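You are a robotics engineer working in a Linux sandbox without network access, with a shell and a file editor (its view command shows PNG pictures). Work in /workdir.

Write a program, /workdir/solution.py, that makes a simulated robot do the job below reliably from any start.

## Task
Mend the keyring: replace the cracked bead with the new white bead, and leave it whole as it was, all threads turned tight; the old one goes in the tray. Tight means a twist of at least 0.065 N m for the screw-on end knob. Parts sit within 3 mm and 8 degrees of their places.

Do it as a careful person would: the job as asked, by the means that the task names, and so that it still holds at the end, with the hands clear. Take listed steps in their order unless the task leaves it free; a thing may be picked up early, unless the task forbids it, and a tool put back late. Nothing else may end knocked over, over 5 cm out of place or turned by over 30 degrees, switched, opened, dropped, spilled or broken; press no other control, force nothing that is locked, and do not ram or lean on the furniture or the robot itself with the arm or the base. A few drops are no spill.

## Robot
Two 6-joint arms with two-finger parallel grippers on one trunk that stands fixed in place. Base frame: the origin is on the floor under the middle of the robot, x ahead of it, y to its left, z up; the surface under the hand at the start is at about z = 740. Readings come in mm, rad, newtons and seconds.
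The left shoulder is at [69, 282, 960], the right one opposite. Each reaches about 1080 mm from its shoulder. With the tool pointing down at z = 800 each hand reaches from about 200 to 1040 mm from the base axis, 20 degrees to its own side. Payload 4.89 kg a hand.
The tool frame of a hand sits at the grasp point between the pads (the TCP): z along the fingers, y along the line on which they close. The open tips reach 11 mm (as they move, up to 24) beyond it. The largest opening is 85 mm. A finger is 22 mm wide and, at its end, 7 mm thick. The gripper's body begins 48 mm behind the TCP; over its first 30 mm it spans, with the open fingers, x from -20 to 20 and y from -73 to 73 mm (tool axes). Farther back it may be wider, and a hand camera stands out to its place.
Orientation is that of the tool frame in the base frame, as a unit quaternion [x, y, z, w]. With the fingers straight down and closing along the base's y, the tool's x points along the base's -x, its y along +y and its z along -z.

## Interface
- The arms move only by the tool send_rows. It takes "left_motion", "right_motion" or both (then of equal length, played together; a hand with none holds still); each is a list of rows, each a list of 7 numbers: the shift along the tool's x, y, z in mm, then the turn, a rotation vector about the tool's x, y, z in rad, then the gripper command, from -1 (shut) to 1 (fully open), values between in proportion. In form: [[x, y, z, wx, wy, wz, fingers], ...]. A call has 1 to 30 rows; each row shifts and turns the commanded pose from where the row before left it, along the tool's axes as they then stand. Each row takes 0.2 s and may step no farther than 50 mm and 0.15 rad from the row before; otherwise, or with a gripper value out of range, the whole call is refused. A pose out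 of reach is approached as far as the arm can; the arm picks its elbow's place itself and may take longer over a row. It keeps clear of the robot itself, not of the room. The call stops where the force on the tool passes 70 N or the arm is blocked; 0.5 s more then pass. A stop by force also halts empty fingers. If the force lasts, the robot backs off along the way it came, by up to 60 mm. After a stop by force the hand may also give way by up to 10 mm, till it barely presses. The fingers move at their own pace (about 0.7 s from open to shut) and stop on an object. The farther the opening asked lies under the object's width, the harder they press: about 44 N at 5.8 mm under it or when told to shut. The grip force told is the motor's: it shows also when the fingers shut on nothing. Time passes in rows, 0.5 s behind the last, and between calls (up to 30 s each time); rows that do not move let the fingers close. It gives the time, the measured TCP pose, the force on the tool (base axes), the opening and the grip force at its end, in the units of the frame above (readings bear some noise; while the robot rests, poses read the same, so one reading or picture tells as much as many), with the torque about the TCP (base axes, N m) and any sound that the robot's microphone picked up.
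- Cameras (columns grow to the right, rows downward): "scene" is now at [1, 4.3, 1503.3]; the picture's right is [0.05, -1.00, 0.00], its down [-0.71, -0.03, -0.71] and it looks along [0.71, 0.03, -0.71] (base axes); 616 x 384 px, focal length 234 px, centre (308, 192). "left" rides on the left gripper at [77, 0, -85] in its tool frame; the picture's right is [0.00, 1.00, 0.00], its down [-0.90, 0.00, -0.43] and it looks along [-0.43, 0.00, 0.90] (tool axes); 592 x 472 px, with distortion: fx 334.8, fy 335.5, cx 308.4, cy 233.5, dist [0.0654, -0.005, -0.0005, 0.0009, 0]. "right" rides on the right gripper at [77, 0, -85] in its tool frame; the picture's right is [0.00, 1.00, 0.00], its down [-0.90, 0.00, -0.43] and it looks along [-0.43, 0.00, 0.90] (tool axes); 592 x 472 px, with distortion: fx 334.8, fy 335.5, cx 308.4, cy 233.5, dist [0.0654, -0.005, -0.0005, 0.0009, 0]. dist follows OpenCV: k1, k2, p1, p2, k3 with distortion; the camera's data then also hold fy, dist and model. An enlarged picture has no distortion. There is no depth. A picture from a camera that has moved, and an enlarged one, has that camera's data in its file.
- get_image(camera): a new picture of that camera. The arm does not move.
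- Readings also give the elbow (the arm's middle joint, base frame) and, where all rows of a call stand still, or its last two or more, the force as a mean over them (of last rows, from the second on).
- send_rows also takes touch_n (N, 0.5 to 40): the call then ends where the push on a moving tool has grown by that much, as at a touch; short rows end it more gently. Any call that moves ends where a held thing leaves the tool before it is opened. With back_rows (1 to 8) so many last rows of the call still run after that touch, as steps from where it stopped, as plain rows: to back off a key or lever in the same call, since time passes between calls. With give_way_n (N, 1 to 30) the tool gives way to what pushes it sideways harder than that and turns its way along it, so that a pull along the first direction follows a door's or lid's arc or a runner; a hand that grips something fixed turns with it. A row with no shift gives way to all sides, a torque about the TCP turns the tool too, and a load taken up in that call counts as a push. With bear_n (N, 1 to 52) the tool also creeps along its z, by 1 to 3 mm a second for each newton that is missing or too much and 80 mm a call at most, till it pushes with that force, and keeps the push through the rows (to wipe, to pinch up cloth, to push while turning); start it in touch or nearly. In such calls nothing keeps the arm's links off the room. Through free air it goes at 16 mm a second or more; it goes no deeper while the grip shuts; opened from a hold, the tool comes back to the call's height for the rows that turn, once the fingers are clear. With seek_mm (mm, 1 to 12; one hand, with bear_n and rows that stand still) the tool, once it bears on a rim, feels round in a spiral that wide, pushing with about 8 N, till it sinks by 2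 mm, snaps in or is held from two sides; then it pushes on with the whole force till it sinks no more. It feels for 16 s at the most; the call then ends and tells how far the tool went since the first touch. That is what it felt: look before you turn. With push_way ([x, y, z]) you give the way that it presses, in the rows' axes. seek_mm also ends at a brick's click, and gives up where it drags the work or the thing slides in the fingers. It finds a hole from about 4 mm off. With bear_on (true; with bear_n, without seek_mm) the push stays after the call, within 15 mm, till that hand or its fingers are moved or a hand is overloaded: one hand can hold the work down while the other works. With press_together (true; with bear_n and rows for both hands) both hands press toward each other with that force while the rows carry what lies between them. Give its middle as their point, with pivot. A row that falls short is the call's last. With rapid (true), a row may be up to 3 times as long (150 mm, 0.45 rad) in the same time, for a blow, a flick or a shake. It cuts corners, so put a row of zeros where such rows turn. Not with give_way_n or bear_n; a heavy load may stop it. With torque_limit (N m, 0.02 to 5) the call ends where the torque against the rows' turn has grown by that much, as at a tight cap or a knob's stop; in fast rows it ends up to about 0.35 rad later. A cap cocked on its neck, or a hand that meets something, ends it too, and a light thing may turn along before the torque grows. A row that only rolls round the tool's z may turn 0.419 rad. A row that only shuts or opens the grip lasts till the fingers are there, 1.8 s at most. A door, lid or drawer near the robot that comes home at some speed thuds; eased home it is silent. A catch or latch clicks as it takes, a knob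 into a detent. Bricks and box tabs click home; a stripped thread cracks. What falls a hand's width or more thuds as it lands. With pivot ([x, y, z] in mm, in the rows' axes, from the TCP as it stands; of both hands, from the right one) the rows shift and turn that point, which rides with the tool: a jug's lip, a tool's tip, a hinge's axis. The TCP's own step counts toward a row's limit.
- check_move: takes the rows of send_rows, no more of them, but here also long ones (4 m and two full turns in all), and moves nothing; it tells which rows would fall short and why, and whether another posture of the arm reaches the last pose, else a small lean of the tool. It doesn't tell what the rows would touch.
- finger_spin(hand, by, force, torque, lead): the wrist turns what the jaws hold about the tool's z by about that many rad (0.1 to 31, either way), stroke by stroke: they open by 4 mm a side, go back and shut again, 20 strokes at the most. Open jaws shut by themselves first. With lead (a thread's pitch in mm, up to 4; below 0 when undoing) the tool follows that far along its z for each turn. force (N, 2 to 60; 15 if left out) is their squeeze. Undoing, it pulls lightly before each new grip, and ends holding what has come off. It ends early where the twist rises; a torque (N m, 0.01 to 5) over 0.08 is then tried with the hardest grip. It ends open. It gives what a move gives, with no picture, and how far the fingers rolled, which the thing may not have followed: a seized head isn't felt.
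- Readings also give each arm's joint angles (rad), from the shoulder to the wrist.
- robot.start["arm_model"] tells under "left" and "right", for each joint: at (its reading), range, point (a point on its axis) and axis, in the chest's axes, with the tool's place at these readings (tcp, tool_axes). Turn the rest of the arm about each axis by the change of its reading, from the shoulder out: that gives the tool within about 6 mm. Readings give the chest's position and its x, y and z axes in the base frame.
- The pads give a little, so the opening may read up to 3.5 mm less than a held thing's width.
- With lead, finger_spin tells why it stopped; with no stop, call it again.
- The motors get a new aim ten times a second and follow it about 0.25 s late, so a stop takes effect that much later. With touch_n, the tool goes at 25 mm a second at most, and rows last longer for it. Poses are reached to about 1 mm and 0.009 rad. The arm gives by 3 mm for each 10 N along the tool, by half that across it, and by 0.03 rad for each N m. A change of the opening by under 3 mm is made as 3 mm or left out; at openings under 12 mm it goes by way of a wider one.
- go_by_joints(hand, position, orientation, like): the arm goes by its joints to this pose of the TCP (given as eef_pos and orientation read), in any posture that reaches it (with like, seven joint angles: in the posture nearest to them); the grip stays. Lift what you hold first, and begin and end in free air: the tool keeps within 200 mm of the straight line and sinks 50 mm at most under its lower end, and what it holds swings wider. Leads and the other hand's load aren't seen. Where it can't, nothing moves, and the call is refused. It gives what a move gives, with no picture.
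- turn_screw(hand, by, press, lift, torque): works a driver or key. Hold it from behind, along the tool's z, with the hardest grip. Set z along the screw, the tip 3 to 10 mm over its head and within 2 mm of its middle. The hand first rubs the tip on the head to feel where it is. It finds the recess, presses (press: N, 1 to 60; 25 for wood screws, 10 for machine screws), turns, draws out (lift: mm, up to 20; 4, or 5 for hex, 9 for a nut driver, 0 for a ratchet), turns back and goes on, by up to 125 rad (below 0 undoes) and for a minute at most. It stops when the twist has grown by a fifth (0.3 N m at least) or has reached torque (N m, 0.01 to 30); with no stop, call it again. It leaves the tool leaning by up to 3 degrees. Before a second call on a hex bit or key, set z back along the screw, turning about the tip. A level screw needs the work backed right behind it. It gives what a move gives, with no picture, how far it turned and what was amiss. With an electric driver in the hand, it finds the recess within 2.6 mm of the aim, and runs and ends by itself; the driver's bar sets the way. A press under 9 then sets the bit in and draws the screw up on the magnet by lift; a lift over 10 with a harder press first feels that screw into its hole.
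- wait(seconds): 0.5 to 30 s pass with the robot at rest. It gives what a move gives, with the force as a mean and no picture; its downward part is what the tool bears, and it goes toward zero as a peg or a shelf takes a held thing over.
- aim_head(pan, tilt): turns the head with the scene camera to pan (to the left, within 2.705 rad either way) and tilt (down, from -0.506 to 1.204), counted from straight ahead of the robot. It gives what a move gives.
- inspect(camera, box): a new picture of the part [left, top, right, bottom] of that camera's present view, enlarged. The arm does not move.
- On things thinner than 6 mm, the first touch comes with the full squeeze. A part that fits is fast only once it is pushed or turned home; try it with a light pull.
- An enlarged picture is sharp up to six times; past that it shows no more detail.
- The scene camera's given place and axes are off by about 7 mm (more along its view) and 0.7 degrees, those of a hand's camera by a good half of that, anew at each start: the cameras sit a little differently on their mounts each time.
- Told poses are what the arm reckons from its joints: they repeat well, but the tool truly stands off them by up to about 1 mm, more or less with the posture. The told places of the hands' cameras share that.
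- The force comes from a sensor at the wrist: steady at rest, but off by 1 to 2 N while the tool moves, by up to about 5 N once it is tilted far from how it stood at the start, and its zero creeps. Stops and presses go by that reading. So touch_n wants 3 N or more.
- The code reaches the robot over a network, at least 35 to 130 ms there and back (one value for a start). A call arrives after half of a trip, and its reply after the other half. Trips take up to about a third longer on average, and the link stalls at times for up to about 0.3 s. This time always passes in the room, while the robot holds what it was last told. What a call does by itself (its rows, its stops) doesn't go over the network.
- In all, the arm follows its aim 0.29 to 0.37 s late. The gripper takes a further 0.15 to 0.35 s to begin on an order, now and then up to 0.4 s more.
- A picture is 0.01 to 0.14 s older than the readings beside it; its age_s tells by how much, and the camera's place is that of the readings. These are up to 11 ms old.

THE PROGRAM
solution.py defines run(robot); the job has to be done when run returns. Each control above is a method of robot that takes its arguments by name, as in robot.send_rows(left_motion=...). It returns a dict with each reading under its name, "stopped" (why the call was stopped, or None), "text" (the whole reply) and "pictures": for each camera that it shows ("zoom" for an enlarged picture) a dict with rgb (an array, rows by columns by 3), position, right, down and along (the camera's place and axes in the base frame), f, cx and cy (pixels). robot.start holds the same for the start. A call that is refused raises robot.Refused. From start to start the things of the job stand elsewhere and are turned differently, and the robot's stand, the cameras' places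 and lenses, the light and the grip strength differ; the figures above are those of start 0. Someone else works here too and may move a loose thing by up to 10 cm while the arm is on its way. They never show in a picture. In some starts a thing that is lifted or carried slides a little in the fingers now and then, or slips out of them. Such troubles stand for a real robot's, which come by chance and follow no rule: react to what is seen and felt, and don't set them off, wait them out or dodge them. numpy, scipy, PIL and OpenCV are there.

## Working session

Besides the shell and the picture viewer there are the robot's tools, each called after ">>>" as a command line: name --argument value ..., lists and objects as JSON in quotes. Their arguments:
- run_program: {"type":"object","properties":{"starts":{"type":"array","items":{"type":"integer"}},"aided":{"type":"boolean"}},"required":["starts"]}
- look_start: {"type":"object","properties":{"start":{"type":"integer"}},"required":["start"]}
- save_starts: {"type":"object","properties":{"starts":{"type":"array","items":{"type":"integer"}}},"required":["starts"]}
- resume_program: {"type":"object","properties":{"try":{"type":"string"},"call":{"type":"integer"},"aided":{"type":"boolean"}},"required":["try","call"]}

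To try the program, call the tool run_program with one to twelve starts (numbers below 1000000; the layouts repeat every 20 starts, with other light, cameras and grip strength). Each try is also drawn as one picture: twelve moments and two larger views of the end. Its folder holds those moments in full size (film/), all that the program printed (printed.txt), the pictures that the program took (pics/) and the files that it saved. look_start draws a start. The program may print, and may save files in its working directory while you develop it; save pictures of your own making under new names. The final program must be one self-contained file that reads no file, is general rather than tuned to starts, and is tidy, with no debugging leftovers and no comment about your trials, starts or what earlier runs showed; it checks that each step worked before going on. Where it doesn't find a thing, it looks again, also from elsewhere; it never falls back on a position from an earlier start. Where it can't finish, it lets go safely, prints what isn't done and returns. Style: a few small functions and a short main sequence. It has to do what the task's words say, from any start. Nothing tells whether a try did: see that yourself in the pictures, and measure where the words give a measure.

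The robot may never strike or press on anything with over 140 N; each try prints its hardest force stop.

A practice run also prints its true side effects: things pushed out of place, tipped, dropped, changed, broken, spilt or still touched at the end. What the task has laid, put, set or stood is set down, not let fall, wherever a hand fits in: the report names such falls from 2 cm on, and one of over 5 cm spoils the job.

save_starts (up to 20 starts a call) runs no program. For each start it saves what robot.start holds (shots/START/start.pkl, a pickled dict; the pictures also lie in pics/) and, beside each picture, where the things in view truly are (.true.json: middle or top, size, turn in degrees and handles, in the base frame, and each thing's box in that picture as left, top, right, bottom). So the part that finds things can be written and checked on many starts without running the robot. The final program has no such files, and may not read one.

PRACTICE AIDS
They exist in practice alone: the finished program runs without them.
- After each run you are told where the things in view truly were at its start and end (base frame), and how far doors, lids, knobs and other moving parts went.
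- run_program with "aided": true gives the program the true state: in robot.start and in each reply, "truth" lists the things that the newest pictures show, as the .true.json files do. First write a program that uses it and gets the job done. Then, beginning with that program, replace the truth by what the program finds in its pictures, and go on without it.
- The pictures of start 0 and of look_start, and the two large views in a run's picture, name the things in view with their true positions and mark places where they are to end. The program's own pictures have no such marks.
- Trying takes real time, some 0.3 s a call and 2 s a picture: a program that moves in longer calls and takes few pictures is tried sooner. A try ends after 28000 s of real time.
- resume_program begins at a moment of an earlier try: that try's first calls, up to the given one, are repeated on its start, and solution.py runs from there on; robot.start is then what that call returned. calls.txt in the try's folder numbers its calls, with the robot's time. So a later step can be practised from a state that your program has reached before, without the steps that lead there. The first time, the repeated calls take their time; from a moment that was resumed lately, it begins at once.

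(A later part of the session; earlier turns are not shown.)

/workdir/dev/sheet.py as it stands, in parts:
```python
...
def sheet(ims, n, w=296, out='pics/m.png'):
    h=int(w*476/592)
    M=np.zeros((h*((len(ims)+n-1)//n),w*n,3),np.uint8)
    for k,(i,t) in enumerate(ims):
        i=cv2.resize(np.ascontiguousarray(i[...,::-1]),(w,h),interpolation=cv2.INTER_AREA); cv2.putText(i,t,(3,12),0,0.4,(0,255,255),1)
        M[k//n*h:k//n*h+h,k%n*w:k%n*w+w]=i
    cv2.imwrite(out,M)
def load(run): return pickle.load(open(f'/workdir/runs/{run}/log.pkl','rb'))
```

View /workdir/pics/m.png

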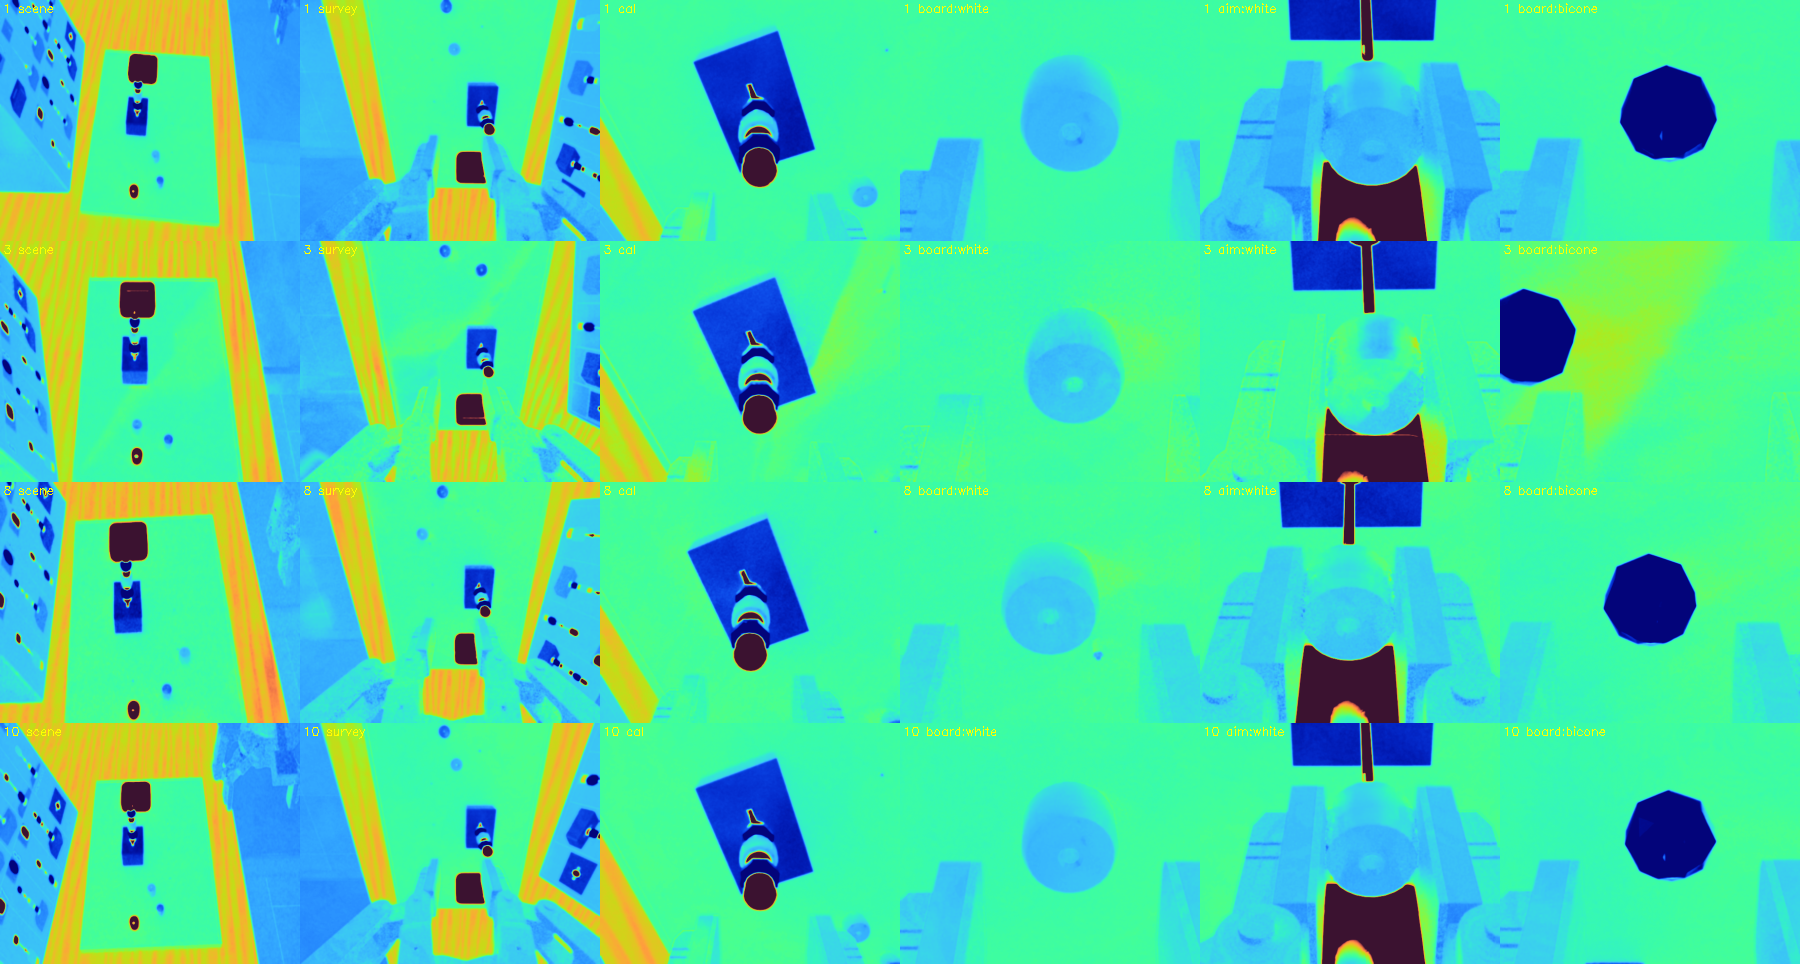

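```bash
cd /workdir && ls && ls dev && cat dev/base.py && cat dev/e6.py && cat dev/quiet.py
```

```text
dev
pics
runs
shots
solution.py
start0
base.py
e1.py
e2.py
e3.py
e4.py
e5.py
e6.py
mont.py
quiet.py
sheet.py
import numpy as np, cv2, pickle
from scipy.spatial.transform import Rotation as Rot
DOWN = np.diag([-1.0, 1.0, -1.0])
def yawed(yaw, tilt=0.0):
    return Rot.from_euler('z', yaw).as_matrix() @ Rot.from_euler('y', -tilt).as_matrix() @ DOWN
class Arm:
    def __init__(s, robot, hand):
        s.robot, s.hand = robot, hand
        s.take(robot.start); s.p, s.R = s.pos.copy(), s.rot.copy(); s.g = min(1.0, s.gap/42.5-1)
    def take(s, r):
        s.r = r; h = s.hand
        s.pos = np.array(r[h+'_eef_pos'], float); s.rot = Rot.from_quat(r[h+'_orientation']).as_matrix()
        s.gap = r[h+'_finger_gap']; s.force = np.array(r[h+'_force'], float)
        return r
    def sync(s): s.p, s.R = s.pos.copy(), s.rot.copy()
    def rows(s, p, R, step, turn=0.14):
        rv = Rot.from_matrix(s.R.T @ R).as_rotvec(); d = np.asarray(p, float) - s.p
        n = max(1, int(np.ceil(max(np.linalg.norm(d)/step, np.linalg.norm(rv)/turn))))
        return [[*((s.R @ Rot.from_rotvec(rv*i/n).as_matrix()).T @ d/n), *(rv/n), s.g] for i in range(n)]
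    def send(s, rows, **k):
        for i in range(0, len(rows), 30):
            r = s.take(s.robot.send_rows(**{s.hand+'_motion': [[float(v) for v in x] for x in rows[i:i+30]]}, **k))
            if r['stopped']: break
        return r
    def go(s, p, R=None, step=40, **k):
        R = s.R if R is None else R
        r = s.send(s.rows(p, R, step), **k)
        s.p, s.R = np.array(p, float), R
        if r['stopped']: print('STOP', r['stopped']); s.sync()
        return r
    def grip(s, mm, n=1):
        s.g = max(-1, min(1, mm/42.5-1)); return s.send([[0]*6+[s.g]]*n)
    def say(s, m=''):
        print(m, 't', s.r['t'], 'cmd', s.p.round(2), 'pos', s.pos, 'rot', np.degrees(Rot.from_matrix(s.rot@s.R.T).as_rotvec()).round(2), 'F', s.force, 'T', s.r[s.hand+'_torque'], 'gap', s.gap, s.r[s.hand+'_grasp_force'], list(s.r.get('pictures', {})))
def truth(r, name):
    t = r['truth']; t = t['things'] if isinstance(t, dict) and 'things' in t else t
    return [x for x in t if x['name'] == name and 'centre' in x]
def proj(pic, P):
    d = np.asarray(P, float) - pic['position']
    z = d @ pic['along']; x, y = d @ pic['right']/z, d @ pic['down']/z
    if pic.get('dist') is not None:
        k1,k2,p1,p2,k3 = pic['dist']; r2 = x*x+y*y; g = 1+k1*r2+k2*r2*r2
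        x, y = x*g+2*p1*x*y+p2*(r2+2*x*x), y*g+p1*(r2+2*y*y)+2*p2*x*y
    return np.stack([pic['cx']+pic['f']*x, pic['cy']+pic.get('fy', pic['f'])*y], -1)
def zoom(robot, cam, pic, P, half):
    u, v = proj(pic, P)
    return robot.inspect(camera=cam, box=[int(u-half), int(v-half), int(u+half), int(v+half)])
def tr(r, names=('screw','keyring bar')):
    print('     ', [(t['name'][:9], t['centre'], t['yaw'], t['tilt']) for t in r['truth'] if 'centre' in t and t['name'].startswith(names)])
def look(robot, a, half=70, **k):
    r = robot.inspect(camera=a.hand, box=[308-half, 275-half, 308+half, 275+half]); tr(r, **k); return r
def roll(a, ang, dz=0.0, rate=0.4, **k):
    n = int(np.ceil(abs(ang)/rate))
    r = a.send([[0,0,-dz/n,0,0,-ang/n,a.g]]*n, **k)
    a.p = a.p+[0,0,dz]; a.R = a.R @ Rot.from_rotvec([0,0,-ang]).as_matrix()
    if r['stopped']: print('STOP', r['stopped'][:90]); a.sync()
    return r
def extra(r):
    return [l for l in r['text'].split('\n') if not l.startswith(('left','right','chest','head','t:'))]
LOG = []
MOUNT = np.array([77., 0, -85]); CAMAX = np.array([[0,1,0],[-0.9026,0,-0.4305],[-0.4305,0,0.9026]])
def shot(robot, a, P, mm, tag):
    d = CAMAX @ (a.rot.T @ (np.asarray(P, float)-a.pos) - MOUNT)
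    u, v, h = 308+335*d[0]/d[2], 233+335*d[1]/d[2], max(40, 335*mm/d[2])
    r = robot.inspect(camera=a.hand, box=[int(max(0,u-h)), int(max(0,v-h)), int(min(592,u+h)), int(min(472,v+h))])
    LOG.append(dict(tag=tag, pic=r['pictures']['zoom'], pos=a.pos, rot=a.rot, gap=a.gap, truth=r.get('truth'), keys=list(r)))
    pickle.dump(LOG, open('log.pkl', 'wb'))
    return r
TIP = 23.7
PARTS = dict(knob=('screw-on end knob',14,13,1.5,852), bicone=('large blue bicone',17,18,3,834), rondelle=('gold rondelle',14,8,1.3,826), cracked=('cracked bead',19,17,3,809), white=('white bead',19,17,3,809))
def settle(a, p, R=None, step=40):
    p = np.array(p, float)
    a.go(p, R, step=step)
    for i in range(3):
        e = p - a.pos
        if np.abs(e[:2]).max() < 0.35: break
        a.go(a.p+e*(0.5 if i else 0))
        print('   settle', e.round(1), (p-a.pos).round(1))
def where(r, k, H, on_bar=False):
    c = truth(r, PARTS[k][0])
    c = [t for t in c if not (np.hypot(*(np.array(t['centre'])-H)[:2]) < 6 and 785 < t['centre'][2] < 808)]
    return (c[0]['centre'], c[0]['tilt'], c[0]['yaw']) if c else None
def run(robot):
    H = np.array((truth(robot.start, 'keyring bar') or truth(robot.start, 'slotted keyring holder'))[0]['centre'])*[1,1,0]
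    hand = 'left' if H[0] > 840 else 'right'
    b = Arm(robot, 'left' if hand == 'right' else 'right')
    b.go([500, 420*np.sign(b.p[1]), 1130], step=50)
    u, v = proj(robot.start['pictures']['scene'], H+[0,-40,760])
    r = robot.inspect(camera='scene', box=[int(u-50), int(v-50), int(u+50), int(v+50)]); LOG.append(dict(tag='scene', pic=r['pictures']['zoom'], truth=r['truth']))
    a = Arm(robot, hand)
    a.g = 30/42.5-1
    def note(m, k): print(m, k, a.r['t'], a.pos, a.force, a.gap, a.r[hand+'_grasp_force'], where(a.r, k, H), [e[:110] for e in extra(a.r)])
    def inhand(k, tag):
        shot(robot, a, a.pos-[0,0,22], 24, tag+':'+k); note(tag, k)
    def lower(p, k):
        a.go(np.array(p)+[0,0,5], step=4, touch_n=4)
        if not a.r['stopped']: a.go(np.array(p)-[0,0,2], step=0.7, touch_n=3)
        note('lowered', k)
    a.go([H[0]-120, H[1]-40, max(a.p[2],1060)], DOWN, step=50)
    a.go(H+[-40,-40,980]); shot(robot, a, H+[0,-40,750], 1000, 'survey')
    j7 = a.r[hand+'_joint angles'][6]; mid = j7 if hand == 'right' else -j7
    print('mid', mid, [l for l in a.r['text'].split('\n') if 'allow' in l])
    a.go(H+[0,0,915])
    cur = 0
    for yaw in (2.4, 0.8, -0.8, -2.4):
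        roll(a, mid+yaw-cur); cur = mid+yaw; shot(robot, a, H+[0,0,790], 70, 'cal')
    roll(a, -0.4)
    settle(a, H+[0,0,877.2], step=10)
    for i in range(9):
        a.grip(0, 2); a.go(a.p+[0,0,0.4]); roll(a, 5.6); note('stroke', 'knob')
        if i < 8: a.grip(23); roll(a, -5.6)
    inhand('knob', 'unscrewed'); a.go(a.p+[0,0,12], step=4); inhand('knob', 'pulled')
    if truth(a.r, 'keyring bar')[0]['centre'][2] > 807: print('NOT OFF'); return
    roll(a, -2.8-mid)
    spots = dict(knob=H+[-45,-48,0], bicone=H+[-75,30,0], rondelle=H+[-40,-110,0])
    for k in ('knob', 'bicone', 'rondelle', 'cracked'):
        name, w, h, c, z = PARTS[k]
        if k != 'knob':
            a.go(H+[0,0,895], DOWN); shot(robot, a, H+[0,0,845], 28, 'bar:'+k)
            settle(a, H+[0,0,z+c+TIP], step=10); a.grip(w-4.5, 3)
        inhand(k, 'gripped')
        a.go([*a.p[:2], 895], step=6); inhand(k, 'lifted')
        if k == 'cracked':
            T = H+[145,-5,0]; R = yawed(0.4, 0.6 if hand == 'right' else 0.72); p = T+[0,0,766]-R[:,2]*18
            a.go([*p[:2], 895], R); note('over', k); a.go(p+[0,0,12]); a.go(p-[0,0,8], step=1, touch_n=4); note('tray', k)
            a.grip(30, 2); a.go([*p[:2], 840]); shot(robot, a, T+[0,0,756], 45, 'tray'); note('tray', k); a.go([*p[:2], 900]); continue
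        S = spots[k]
        a.go(S+[0,0,895]); note('over', k); a.go(S+[0,0,795]); inhand(k, 'carried')
        lower(S+[0,0,748+c+TIP], k); a.grip(30, 2); a.go(S+[0,0,805], DOWN, step=10); shot(robot, a, S+[0,0,754], 24, 'parked:'+k); note('parked', k)
        a.go(S+[0,0,895])
    for k in ('white', 'rondelle', 'bicone', 'knob'):
        name, w, h, c, z = PARTS[k]
        a.go(H+[-60,-40,930], DOWN); r = shot(robot, a, H+[0,-40,750], 1000, 'survey')
        for _ in range(2):
            if where(r, k, H) is None: print('lost', k); return
            S = np.array(where(r, k, H)[0])*[1,1,0]
            a.go(S+[0,0,895 if _ == 0 else 805]); a.go(S+[0,0,805]); r = shot(robot, a, S+[0,0,754], 24, 'board:'+k); print('seen', k, where(r, k, H))
            if where(r, k, H) is None: a.go(S+[0,0,900]); r = shot(robot, a, S+[0,0,754], 1000, 'survey')
            elif np.hypot(*(S-where(r, k, H)[0])[:2]) < 1: break
        settle(a, S+[0,0,748+c+TIP], step=10); a.grip(w-4.5, 3); inhand(k, 'gripped')
        a.go([*a.p[:2], 895]); note('up', k)
        settle(a, H+[0,0,858+c+TIP+12]); inhand(k, 'aim')
        settle(a, H+[0,0,858+c+TIP+2.5])
        a.go(a.p-[0,0,7], step=0.7, touch_n=3); note('enter', k); tr(a.r, ('keyring bar',))
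        if k == 'knob': break
        if a.r['stopped']: inhand(k, 'stuck'); return
        lower([*a.p[:2], z+c+TIP], k); inhand(k, 'seated'); a.grip(30, 2); a.go(H+[0,0,895], DOWN, step=15); shot(robot, a, H+[0,0,845], 28, 'bar:'+k)
    z0 = a.pos[2]; inhand(k, 'seated')
    a.grip(23, 2); a.go([H[0], H[1], z0], DOWN); roll(a, mid+2.8)
    for i in range(11):
        a.grip(0, 2); a.go(a.p-[0,0,0.45]); r = roll(a, -5.6, torque_limit=0.05); note('stroke', 'knob')
        a.grip(23, 2)
        if r['stopped']: break
        roll(a, 5.6)
    roll(a, 2); a.grip(0, 3); note('last', 'knob'); r = roll(a, -2, rate=0.08, torque_limit=0.12); note('tight', 'knob')
    a.grip(30, 2); a.go(H+[0,0,900]); shot(robot, a, H+[0,0,835], 40, 'end')
def run(robot):
    import contextlib, traceback
    with open('out.txt', 'w', buffering=1) as f, contextlib.redirect_stdout(f):
        try: run0(robot)
        except Exception: traceback.print_exc(file=f)
    print(open('out.txt').read()[-120:])
```

```bash
cd /workdir && cat dev/sheet.py dev/mont.py; ls runs | head -80; ls runs/009_start0 runs/009_start0/pics | head -60
```

```text
import sys,pickle,cv2,numpy as np
def sheet(ims, n, w=296, out='pics/m.png'):
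    h=int(w*476/592)
    M=np.zeros((h*((len(ims)+n-1)//n),w*n,3),np.uint8)
    for k,(i,t) in enumerate(ims):
        i=cv2.resize(np.ascontiguousarray(i[...,::-1]),(w,h),interpolation=cv2.INTER_AREA); cv2.putText(i,t,(3,12),0,0.4,(0,255,255),1)
        M[k//n*h:k//n*h+h,k%n*w:k%n*w+w]=i
    cv2.imwrite(out,M)
def load(run): return pickle.load(open(f'/workdir/runs/{run}/log.pkl','rb'))
import sys,cv2,numpy as np,os
out=sys.argv[1]; n=int(sys.argv[2]); fs=sys.argv[3:]
sc=float(os.environ.get('SC',1))
ims=[]
for f in fs:
    i=cv2.imread(f); i=cv2.resize(i,None,fx=sc,fy=sc,interpolation=cv2.INTER_AREA); cv2.putText(i,'/'.join(f.split('/')[-3::2]),(3,14),0,0.45,(0,255,255),1); ims.append(i)
h=max(i.shape[0] for i in ims); w=max(i.shape[1] for i in ims)
M=np.zeros((h*((len(ims)+n-1)//n),w*n,3),np.uint8)
for k,i in enumerate(ims): M[k//n*h:k//n*h+i.shape[0],k%n*w:k%n*w+i.shape[1]]=i
cv2.imwrite(out,M)
002_start0
003_start0
004_start0
005_start0
005_start1
005_start6
006_start0
006_start11
006_start2
006_start3
007_start0
007_start1
007_start2
007_start3
007_start4
007_start6
007_start7
007_start8
008_start0
008_start1
008_start10
008_start11
008_start2
008_start3
008_start4
008_start5
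008_start6
008_start7
008_start8
008_start9
009_start0
009_start1
009_start10
009_start11
009_start2
009_start3
009_start4
009_start5
009_start6
009_start7
009_start8
009_start9
runs/009_start0:
calls.txt
film
film.png
log.pkl
out.txt
pics
printed.txt
solution.py

runs/009_start0/pics:
000_left.json
000_left.png
000_right.json
000_right.png
000_scene.json
000_scene.png
002_zoom.json
002_zoom.png
005_zoom.json
005_zoom.png
009_zoom.json
009_zoom.png
011_zoom.json
011_zoom.png
014_zoom.json
014_zoom.png
016_zoom.json
016_zoom.png
077_zoom.json
077_zoom.png
080_zoom.json
080_zoom.png
082_zoom.json
082_zoom.png
084_zoom.json
084_zoom.png
088_zoom.json
088_zoom.png
094_zoom.json
094_zoom.png
097_zoom.json
097_zoom.png
100_zoom.json
100_zoom.png
103_zoom.json
103_zoom.png
106_zoom.json
106_zoom.png
112_zoom.json
112_zoom.png
115_zoom.json
115_zoom.png
121_zoom.json
121_zoom.png
123_zoom.json
123_zoom.png
127_zoom.json
127_zoom.png
133_zoom.json
```

```bash
cd /workdir && python3 -c "
import sys; sys.path.insert(0,'dev')
from sheet import *
L=load('009_start0')
for i,e in enumerate(L): print(i,e['tag'],e.get('pos'),e.get('gap'),round(e['pic']['f']),e['pic']['rgb'].shape)
print(L[1]['pic'].keys()); print(L[1]['truth'])
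sheet([(e['pic']['rgb'],e['tag']) for e in L],8,w=230)
"; cat runs/009_start0/out.txt | cut -c1-200 | head -90
```

```text
0 scene None None 899 (384, 616, 3)
1 survey [712.2 -37.7 980. ] 30.0 348 (476, 592, 3)
2 cal [752.1   1.9 914.8] 30.0 767 (476, 592, 3)
3 cal [751.9   1.9 914.9] 30.0 767 (476, 592, 3)
4 cal [751.9   2.  915. ] 30.0 767 (476, 592, 3)
5 cal [752.    2.1 915. ] 30.0 764 (476, 592, 3)
6 unscrewed:knob [751.7   2.2 880.9] 14.0 1298 (476, 592, 3)
7 pulled:knob [752.1   2.5 892.8] 14.0 1298 (476, 592, 3)
8 gripped:knob [752.2   2.  892.8] 14.0 1298 (476, 592, 3)
9 lifted:knob [752.1   2.  894.8] 14.0 1298 (476, 592, 3)
10 carried:knob [706.9 -45.9 795. ] 14.0 1298 (476, 592, 3)
11 parked:knob [707.2 -45.9 804.5] 29.7 1554 (476, 592, 3)
12 bar:bicone [751.7   2.1 895.2] 29.7 1335 (476, 592, 3)
13 gripped:bicone [752.1   2.  860. ] 18.1 1298 (476, 592, 3)
14 lifted:bicone [751.9   2.1 894.2] 18.1 1298 (476, 592, 3)
15 carried:bicone [677.1  31.6 794.5] 18.1 1298 (476, 592, 3)
16 parked:bicone [676.5  32.  804.8] 29.7 1539 (476, 592, 3)
17 bar:rondelle [751.1   1.6 895. ] 29.7 1325 (476, 592, 3)
18 gripped:rondelle [751.9   2.6 850.9] 14.0 1298 (476, 592, 3)
19 lifted:rondelle [751.5   2.  894.3] 14.0 1298 (476, 592, 3)
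20 carried:rondelle [ 711.  -108.   794.4] 14.0 1298 (476, 592, 3)
21 parked:rondelle [ 711.5 -108.7  804.8] 30.0 1554 (476, 592, 3)
22 bar:cracked [7.518e+02 2.000e-01 8.946e+02] 30.0 1313 (476, 592, 3)
23 gripped:cracked [752.    1.4 835.5] 18.9 1298 (476, 592, 3)
24 lifted:cracked [752.2   1.5 894.7] 18.9 1298 (476, 592, 3)
25 tray [887.2  -6.8 839.4] 30.0 862 (476, 592, 3)
26 survey [691.9 -37.8 930.1] 30.0 348 (476, 592, 3)
27 board:white [646.7 -73.1 805.2] 30.0 1554 (476, 592, 3)
28 gripped:white [647.1 -73.  774.4] 17.6 1298 (476, 592, 3)
29 aim:white [752.6   1.7 896.4] 17.6 1298 (476, 592, 3)
30 seated:white [752.4   1.9 835.3] 17.6 1298 (476, 592, 3)
31 bar:white [751.6   2.5 894.6] 30.0 1325 (476, 592, 3)
32 survey [691.8 -37.4 929.4] 30.0 348 (476, 592, 3)
33 board:rondelle [ 711.9 -107.4  804.9] 30.0 1554 (476, 592, 3)
34 gripped:rondelle [ 711.7 -107.7  773.4] 14.0 1298 (476, 592, 3)
35 aim:rondelle [752.3   2.  894.8] 14.0 1298 (476, 592, 3)
36 seated:rondelle [751.8   2.1 850.2] 14.0 1298 (476, 592, 3)
37 bar:rondelle [751.9   3.1 894.2] 30.0 1313 (476, 592, 3)
38 survey [691.5 -36.9 930. ] 30.0 348 (476, 592, 3)
39 board:bicone [677.6  32.1 804.3] 30.0 1554 (476, 592, 3)
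40 gripped:bicone [677.8  30.9 774.3] 18.1 1298 (476, 592, 3)
41 aim:bicone [751.6   2.  896.3] 18.1 1298 (476, 592, 3)
42 seated:bicone [751.7   2.1 858.2] 18.1 1298 (476, 592, 3)
43 bar:bicone [751.4   3.  894.8] 29.7 1325 (476, 592, 3)
44 survey [691.2 -37.2 930.3] 29.7 348 (476, 592, 3)
45 board:knob [705.9 -45.3 804.7] 29.7 1554 (476, 592, 3)
46 gripped:knob [707.5 -45.6 773.2] 14.0 1298 (476, 592, 3)
47 aim:knob [752.    2.3 894.9] 14.0 1298 (476, 592, 3)
48 seated:knob [751.8   2.5 879.4] 14.0 1298 (476, 592, 3)
49 end [752.5   1.6 900.1] 29.7 1009 (476, 592, 3)
dict_keys(['position', 'right', 'down', 'along', 'f', 'cx', 'cy', 'age_s', 'rgb'])
[{'name': 'keyring bar', 'centre': [752.0, 2.0, 805.0], 'size': [29.0, 14.0, 106.0], 'yaw': 0.0, 'tilt': 0, 'foot_top_z': [752.0, 858.0]}, {'name': 'large blue bicone', 'centre': [752.0, 2.0, 792.0], 'size': [18.0, 18.0, 18.0], 'yaw': 0.0, 'tilt': 0, 'foot_top_z': [783.0, 801.0]}, {'name': 'gold rondelle', 'centre': [752.0, 2.0, 805.0], 'size': [14.0, 14.0, 8.0], 'yaw': 0.0, 'tilt': 0, 'foot_top_z': [801.0, 809.0]}, {'name': 'white bead', 'centre': [647.0, -73.0, 756.0], 'size': [19.0, 19.0, 17.0], 'yaw': -19.0, 'tilt': 0, 'foot_top_z': [748.0, 765.0]}, {'name': 'gold rondelle', 'centre': [752.0, 2.0, 830.0], 'size': [14.0, 14.0, 8.0], 'yaw': 0.0, 'tilt': 0, 'foot_top_z': [826.0, 834.0]}, {'name': 'large blue bicone', 'centre': [752.0, 2.0, 843.0], 'size': [18.0, 18.0, 18.0], 'yaw': 0.0, 'tilt': 0, 'foot_top_z': [834.0, 852.0]}, {'name': 'screw-on end knob', 'centre': [752.0, 2.0, 858.0], 'size': [14.0, 14.0, 13.0], 'yaw': 0.0, 'tilt': 0, 'foot_top_z': [852.0, 865.0]}, {'name': 'cracked bead', 'centre': [752.0, 2.0, 817.0], 'size': [19.0, 19.0, 17.0], 'yaw': 0.0, 'tilt': 0, 'foot_top_z': [809.0, 826.0]}, {'name': 'tray', 'top':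 [902.0, -3.0, 752.0], 'size': [66.0, 66.0], 'yaw': 0.0}, {'name': 'slotted keyring holder', 'centre': [752.0, 2.0, 764.0], 'size': [75.0, 50.0, 32.0], 'yaw': 0.0, 'tilt': 0, 'foot_top_z': [748.0, 780.0]}, {'name': 'mending board', 'centre': [752.0, -38.0, 747.0], 'size': [440.0, 290.0, 14.0], 'yaw': 0.0, 'tilt': 0, 'foot_top_z': [740.0, 754.0]}, {'name': 'green bead', 'centre': [602.0, -58.0, 756.0], 'size': [19.0, 19.0, 17.0], 'yaw': 0.0, 'tilt': 0, 'foot_top_z': [748.0, 765.0]}, {'name': 'yellow bead', 'centre': [577.0, -3.0, 756.0], 'size': [19.0, 19.0, 17.0], 'yaw': 0.0, 'tilt': 0, 'foot_top_z': [748.0, 765.0]}, {'name': 'tray', 'centre': [902.0, -3.0, 758.0], 'size': [75.0, 75.0, 20.0], 'yaw': 0.0, 'tilt': 0, 'foot_top_z': [748.0, 768.0]}, {'name': 'keyring leaflet', 'centre': [698.0, 271.0, 873.0], 'size': [420.0, 193.0, 265.0], 'yaw': 1.0, 'tilt': 0, 'foot_top_z': [740.0, 1005.0]}]
mid 0.353 ["right joints allow a turn about the tool's z of: [2.618, -3.316]"]
stroke knob 21.6 [752.1   2.  877.8] [ 0.4  0.6 -0.2] 14.0 44.3 ([752.0, 2.0, 859.0], 0, -39.0) []
stroke knob 32.3 [751.7   2.2 877.7] [ 0.3  0.9 -0.5] 13.5 44.0 ([752.0, 2.0, 859.0], 0, -78.0) []
stroke knob 42.9 [751.6   1.9 878.4] [ 0.3  0.1 -0.3] 14.0 43.3 ([752.0, 2.0, 860.0], 0, -117.0) []
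stroke knob 53.4 [751.9   1.6 878.8] [ 0.7 -0.7 -1.2] 13.5 43.7 ([752.0, 2.0, 860.0], 0, -156.0) []
stroke knob 64.2 [751.9   2.  879.2] [-0.6 -0.3 -0.1] 13.5 44.1 ([752.0, 2.0, 861.0], 1, 164.0) []
stroke knob 75.0 [751.8   1.4 880.1] [-0.1 -0.1 -0.3] 13.5 43.4 ([751.0, 2.0, 861.0], 1, 124.0) []
stroke knob 85.7 [752.1   1.9 880.1] [ 0.   0.  -0.6] 14.0 43.6 ([752.0, 2.0, 862.0], 0, 86.0) []
stroke knob 96.2 [751.4   2.  880.6] [ 0.4 -0.3  0.2] 14.0 44.2 ([752.0, 2.0, 861.0], 1, 46.0) []
stroke knob 106.8 [751.7   2.2 880.9] [ 0.3  0.2 -0.7] 14.0 44.0 ([752.0, 2.0, 862.0], 0, 7.0) []
unscrewed knob 106.8 [751.7   2.2 880.9] [ 0.3  0.2 -0.7] 14.0 44.0 ([752.0, 2.0, 862.0], 0, 7.0) []
pulled knob 108.2 [752.1   2.5 892.8] [ 0.   0.4 -1.8] 14.0 43.7 ([752.0, 2.0, 874.0], 0, 6.0) []
gripped knob 110.5 [752.2   2.  892.8] [-0.7 -0.3 -0.3] 14.0 44.3 ([752.0, 2.0, 874.0], 0, -174.0) []
lifted knob 111.5 [752.1   2.  894.8] [-0.2 -0.8 -1. ] 14.0 44.1 ([752.0, 2.0, 876.0], 0, -174.0) []
over knob 112.6 [706.6 -46.2 894.8] [ 0.8 -0.1 -0.9] 14.0 44.0 ([707.0, -46.0, 876.0], 0, -174.0) []
carried knob 113.9 [706.9 -45.9 795. ] [ 0.1 -0.1 -0.9] 14.0 44.0 ([707.0, -46.0, 776.0], 0, -174.0) []
STOP stopped in row 10 (right hand): the force on the tool changed by as much as was asked; the commanded pose now lies on the row's line, as far along as the tool got
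lowered knob 118.4 [706.8 -45.9 773.6] [ 0.9 -0.2  0.8] 14.0 43.6 ([707.0, -46.0, 755.0], 0, -174.0) ['stopped in row 10 (right hand): the force on the tool changed by as much as was asked; the comman
parked knob 121.3 [707.2 -45.9 804.5] [-1.1  0.3  0.1] 29.7 0.2 ([707.0, -46.0, 755.0], 0, -174.0) []
gripped bicone 127.3 [752.1   2.  860. ] [0.3 0.2 0.6] 18.1 26.6 ([753.0, 2.0, 843.0], 0, 3.0) []
lifted bicone 129.2 [751.9   2.1 894.2] [-0.3 -0.2 -0.6] 18.1 27.1 ([753.0, 2.0, 877.0], 0, 3.0) []
over bicone 130.6 [677.1  31.3 894. ] [ 0.3  0.  -0.1] 18.1 26.9 ([678.0, 31.0, 877.0], 0, 3.0) []
carried bicone 131.9 [677.1  31.6 794.5] [-0.8 -0.7 -0.1] 18.1 26.6 ([678.0, 31.0, 777.0], 0, 3.0) []
STOP stopped in row 10 (right hand): the force on the tool changed by as much as was asked; the commanded pose now lies on the row's line, as far along as the tool got
lowered bicone 136.3 [677.2  31.5 774.4] [0.1 0.4 0.1] 18.1 26.5 ([678.0, 31.0, 757.0], 0, 3.0) ['stopped in row 10 (right hand): the force on the tool changed by as much as was asked; the commanded p
parked bicone 139.2 [676.5  32.  804.8] [-0.1 -0.2 -0.4] 29.7 0.1 ([678.0, 31.0, 757.0], 0, 3.0) []
   settle [ 0.9  0.4 -0.3] [ 0.9  0.4 -0.3]
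   settle [ 0.9  0.4 -0.3] [0.  0.3 0. ]
gripped rondelle 147.1 [751.9   2.6 850.9] [1.1 0.9 1.8] 14.0 27.3 ([753.0, 3.0, 830.0], 0, 3.0) []
lifted rondelle 149.4 [751.5   2.  894.3] [ 0.4 -0.5 -0.8] 14.0 26.6 ([753.0, 2.0, 873.0], 0, 3.0) []
over rondelle 151.7 [ 711.4 -106.9  894.6] [ 0.1 -0.7 -0.6] 14.0 26.9 ([713.0, -107.0, 873.0], 0, 3.0) []
carried rondelle 153.8 [ 711.  -108.   794.4] [-0.4 -0.3 -0.6] 14.0 27.2 ([712.0, -108.0, 773.0], 0, 3.0) []
STOP stopped in row 10 (right hand): the force on the tool changed by as much as was asked; the commanded pose now lies on the row's line, as far along as the tool got
lowered rondelle 158.1 [ 711.2 -107.7  773.2] [0.4 0.4 0.2] 14.0 26.8 ([712.0, -108.0, 752.0], 0, 3.0) ['stopped in row 10 (right hand): the force on the tool changed by as much as was asked; the comm
parked rondelle 161.0 [ 711.5 -108.7  804.8] [ 0.1 -0.5 -0.2] 30.0 0.1 ([712.0, -108.0, 752.0], 0, 3.0) []
   settle [-0.1  0.5  0.3] [-0.2  0.6  0.2]
   settle [-0.2  0.6  0.2] [ 0.1 -0.6  0.4]
   settle [ 0.1 -0.6  0.4] [ 0.1 -0.5  0.3]
gripped cracked 171.8 [752.    1.4 835.5] [0.6 0.6 0.3] 18.9 24.4 ([753.0, 1.0, 817.0], 0, 3.0) []
lifted cracked 174.6 [752.2   1.5 894.7] [ 0.  -1.  -0.7] 18.9 24.6 ([753.0, 1.0, 877.0], 0, 3.0) []
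over cracked 176.7 [887.5  -7.9 894.4] [ 0.  -0.2  0.3] 18.9 23.6 ([898.0, -4.0, 880.0], 34, 26.0) []
STOP stopped in row 19 (right hand): the force on the tool changed by as much as was asked; the commanded pose now lies on the row's line, as far along as the tool got
tray cracked 182.4 [887.4  -7.8 777.8] [0.7 1.1 1.3] 18.9 24.7 ([898.0, -3.0, 764.0], 34, 26.0) ['stopped in row 19 (right hand): the force on the tool changed by as much as was asked; the commanded p
tray cracked 184.9 [887.2  -6.8 839.4] [ 0.6 -0.4 -0.2] 30.0 0.0 ([907.0, -1.0, 760.0], 0, 30.0) []
seen white ([647.0, -73.0, 756.0], 0, -19.0)
gripped white 193.8 [647.1 -73.  774.4] [-0.4  0.1 -0.6] 17.6 20.0 ([647.0, -73.0, 757.0], 0, -21.0) []
up white 195.4 [647.4 -73.1 895.1] [-0.9 -0.2 -1.1] 17.6 19.7 ([647.0, -73.0, 877.0], 0, -21.0) []
   settle [ 0.7 -0.7  0.2] [ 0.7 -0.5  0.1]
   settle [ 0.7 -0.5  0.1] [-0.3 -0.6  0.1]
   settle [-0.3 -0.6  0.1] [-0.6  0.3  0.3]
aim white 199.5 [752.6   1.7 896.4] [-0.2 -0.5 -0.2] 17.6 19.8 ([752.0, 2.0, 878.0], 0, -21.0) []
   settle [ 0.2 -0.7  0.4] [ 0.  -0.7  0.1]
   settle [ 0.  -0.7  0.1] [0.1 0.3 0.4]
enter white 204.9 [751.7   1.9 879.9] [-0.4 -0.4 -0.2] 17.6 19.8 ([751.0, 2.0, 862.0], 0, -21.0) []
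      [('keyring b', [753.0, 2.0, 805.0], 2.0, 1)]
STOP stopped in row 10 (right hand): the force on the tool changed by as much as was asked; the commanded pose now lies on the row's line, as far along as the tool got
lowered white 210.3 [752.4   1.9 835.3] [-0.3  0.3  0.3] 17.6 19.4 ([752.0, 2.0, 817.0], 0, -21.0) ['stopped in row 10 (right hand): the force on the tool changed by as much as was asked; the commande
seated white 210.3 [752.4   1.9 835.3] [-0.3  0.3  0.3] 17.6 19.4 ([752.0, 2.0, 817.0], 0, -21.0) ['stopped in row 10 (right hand): the force on the tool changed by as much as was asked; the commanded
seen rondelle ([712.0, -108.0, 752.0], 0, 3.0)
   settle [ 0.3 -0.4 -0.3] [ 0.3 -0.3 -0.4]
gripped rondelle 222.0 [ 711.7 -107.7  773.4] [ 0.2  0.5 -0.4] 14.0 25.3 ([712.0, -108.0, 753.0], 1, 4.0) []
up rondelle 223.6 [ 711.5 -107.6  895.5] [-0.2 -0.6 -0.5] 14.0 25.6 ([712.0, -108.0, 875.0], 1, 4.0) []
   settle [ 0.8 -0.8  0.4] [ 0.8 -0.7  0.4]
   settle [ 0.8 -0.7  0.4] [-0.2 -0.8  0.4]
   settle [-0.2 -0.8  0.4] [-0.3  0.   0.2]
aim rondelle 227.6 [752.3   2.  894.8] [ 0.2  0.  -0.4] 14.0 25.5 ([753.0, 2.0, 874.0], 1, 4.0) []
   settle [ 1.  -0.7  0.3] [ 0.9 -0.7  0.2]
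   settle [ 0.9 -0.7  0.2] [-0.1 -0.6  0.5]
   settle [-0.1 -0.6  0.5] [0.1 0.1 0.3]
enter rondelle 233.9 [751.9   1.7 878.4] [ 0.  -0.2  0.3] 14.0 25.8 ([753.0, 2.0, 858.0], 1, 4.0) []
      [('keyring b', [752.0, 2.0, 805.0], 2.0, 0)]
lowered rondelle 238.4 [751.8   2.1 850.2] [-0.8 -0.1  1.9] 14.0 26.3 ([753.0, 2.0, 830.0], 1, 4.0) []
seated rondelle 238.4 [751.8   2.1 850.2] [-0.8 -0.1  1.9] 14.0 26.3 ([753.0, 2.0, 830.0], 1, 4.0) []
seen bicone ([678.0, 31.0, 757.0], 0, 3.0)
   settle [ 0.5 -0.7  0.6] [ 0.5 -0.7  0.3]
   settle [ 0.5 -0.7  0.3] [0.2 0.1 0.4]
gripped bicone 251.2 [677.8  30.9 774.3] [-0.1 -0.1 -0.7] 18.1 25.4 ([678.0, 31.0, 759.0], 1, 3.0) []
up bicone 252.8 [677.7  31.7 894.1] [ 0.1 -0.1 -0.9] 18.1 26.2 ([678.0, 31.0, 878.0], 1, 3.0) []
   settle [ 0.4 -1.  -0.2] [ 0.5 -0.9  0.2]
   settle [ 0.5 -0.9  0.2] [ 0.5 -0.9  0.2]
   settle [ 0.5 -0.9  0.2] [0.4 0.  0.4]
aim bicone 256.4 [751.6   2.  896.3] [ 0.2  0.3 -0.7] 18.1 26.2 ([752.0, 2.0, 881.0], 1, 3.0) []
   settle [ 0.5 -1.2  0. ] [ 0.5 -1.1  0.2]
   settle [ 0.5 -1.1  0.2] [ 0.5 -1.1  0.3]
   settle [ 0.5 -1.1  0.3] [0.5 0.1 0.2]
enter bicone 262.7 [751.8   2.  880. ] [-0.6  0.  -0.3] 18.1 26.3 ([752.0, 2.0, 864.0], 1, 3.0) []
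      [('keyring b', [752.0, 2.0, 805.0], 2.0, 0)]
lowered bicone 266.9 [751.7   2.1 858.2] [0.2 0.2 0.7] 18.1 25.3 ([752.0, 2.0, 843.0], 1, 3.0) []
seated bicone 266.9 [751.7   2.1 858.2] [0.2 0.2 0.7] 18.1 25.3 ([752.0, 2.0, 843.0], 1, 3.0) []
seen knob ([707.0, -46.0, 755.0], 0, -174.0)
```

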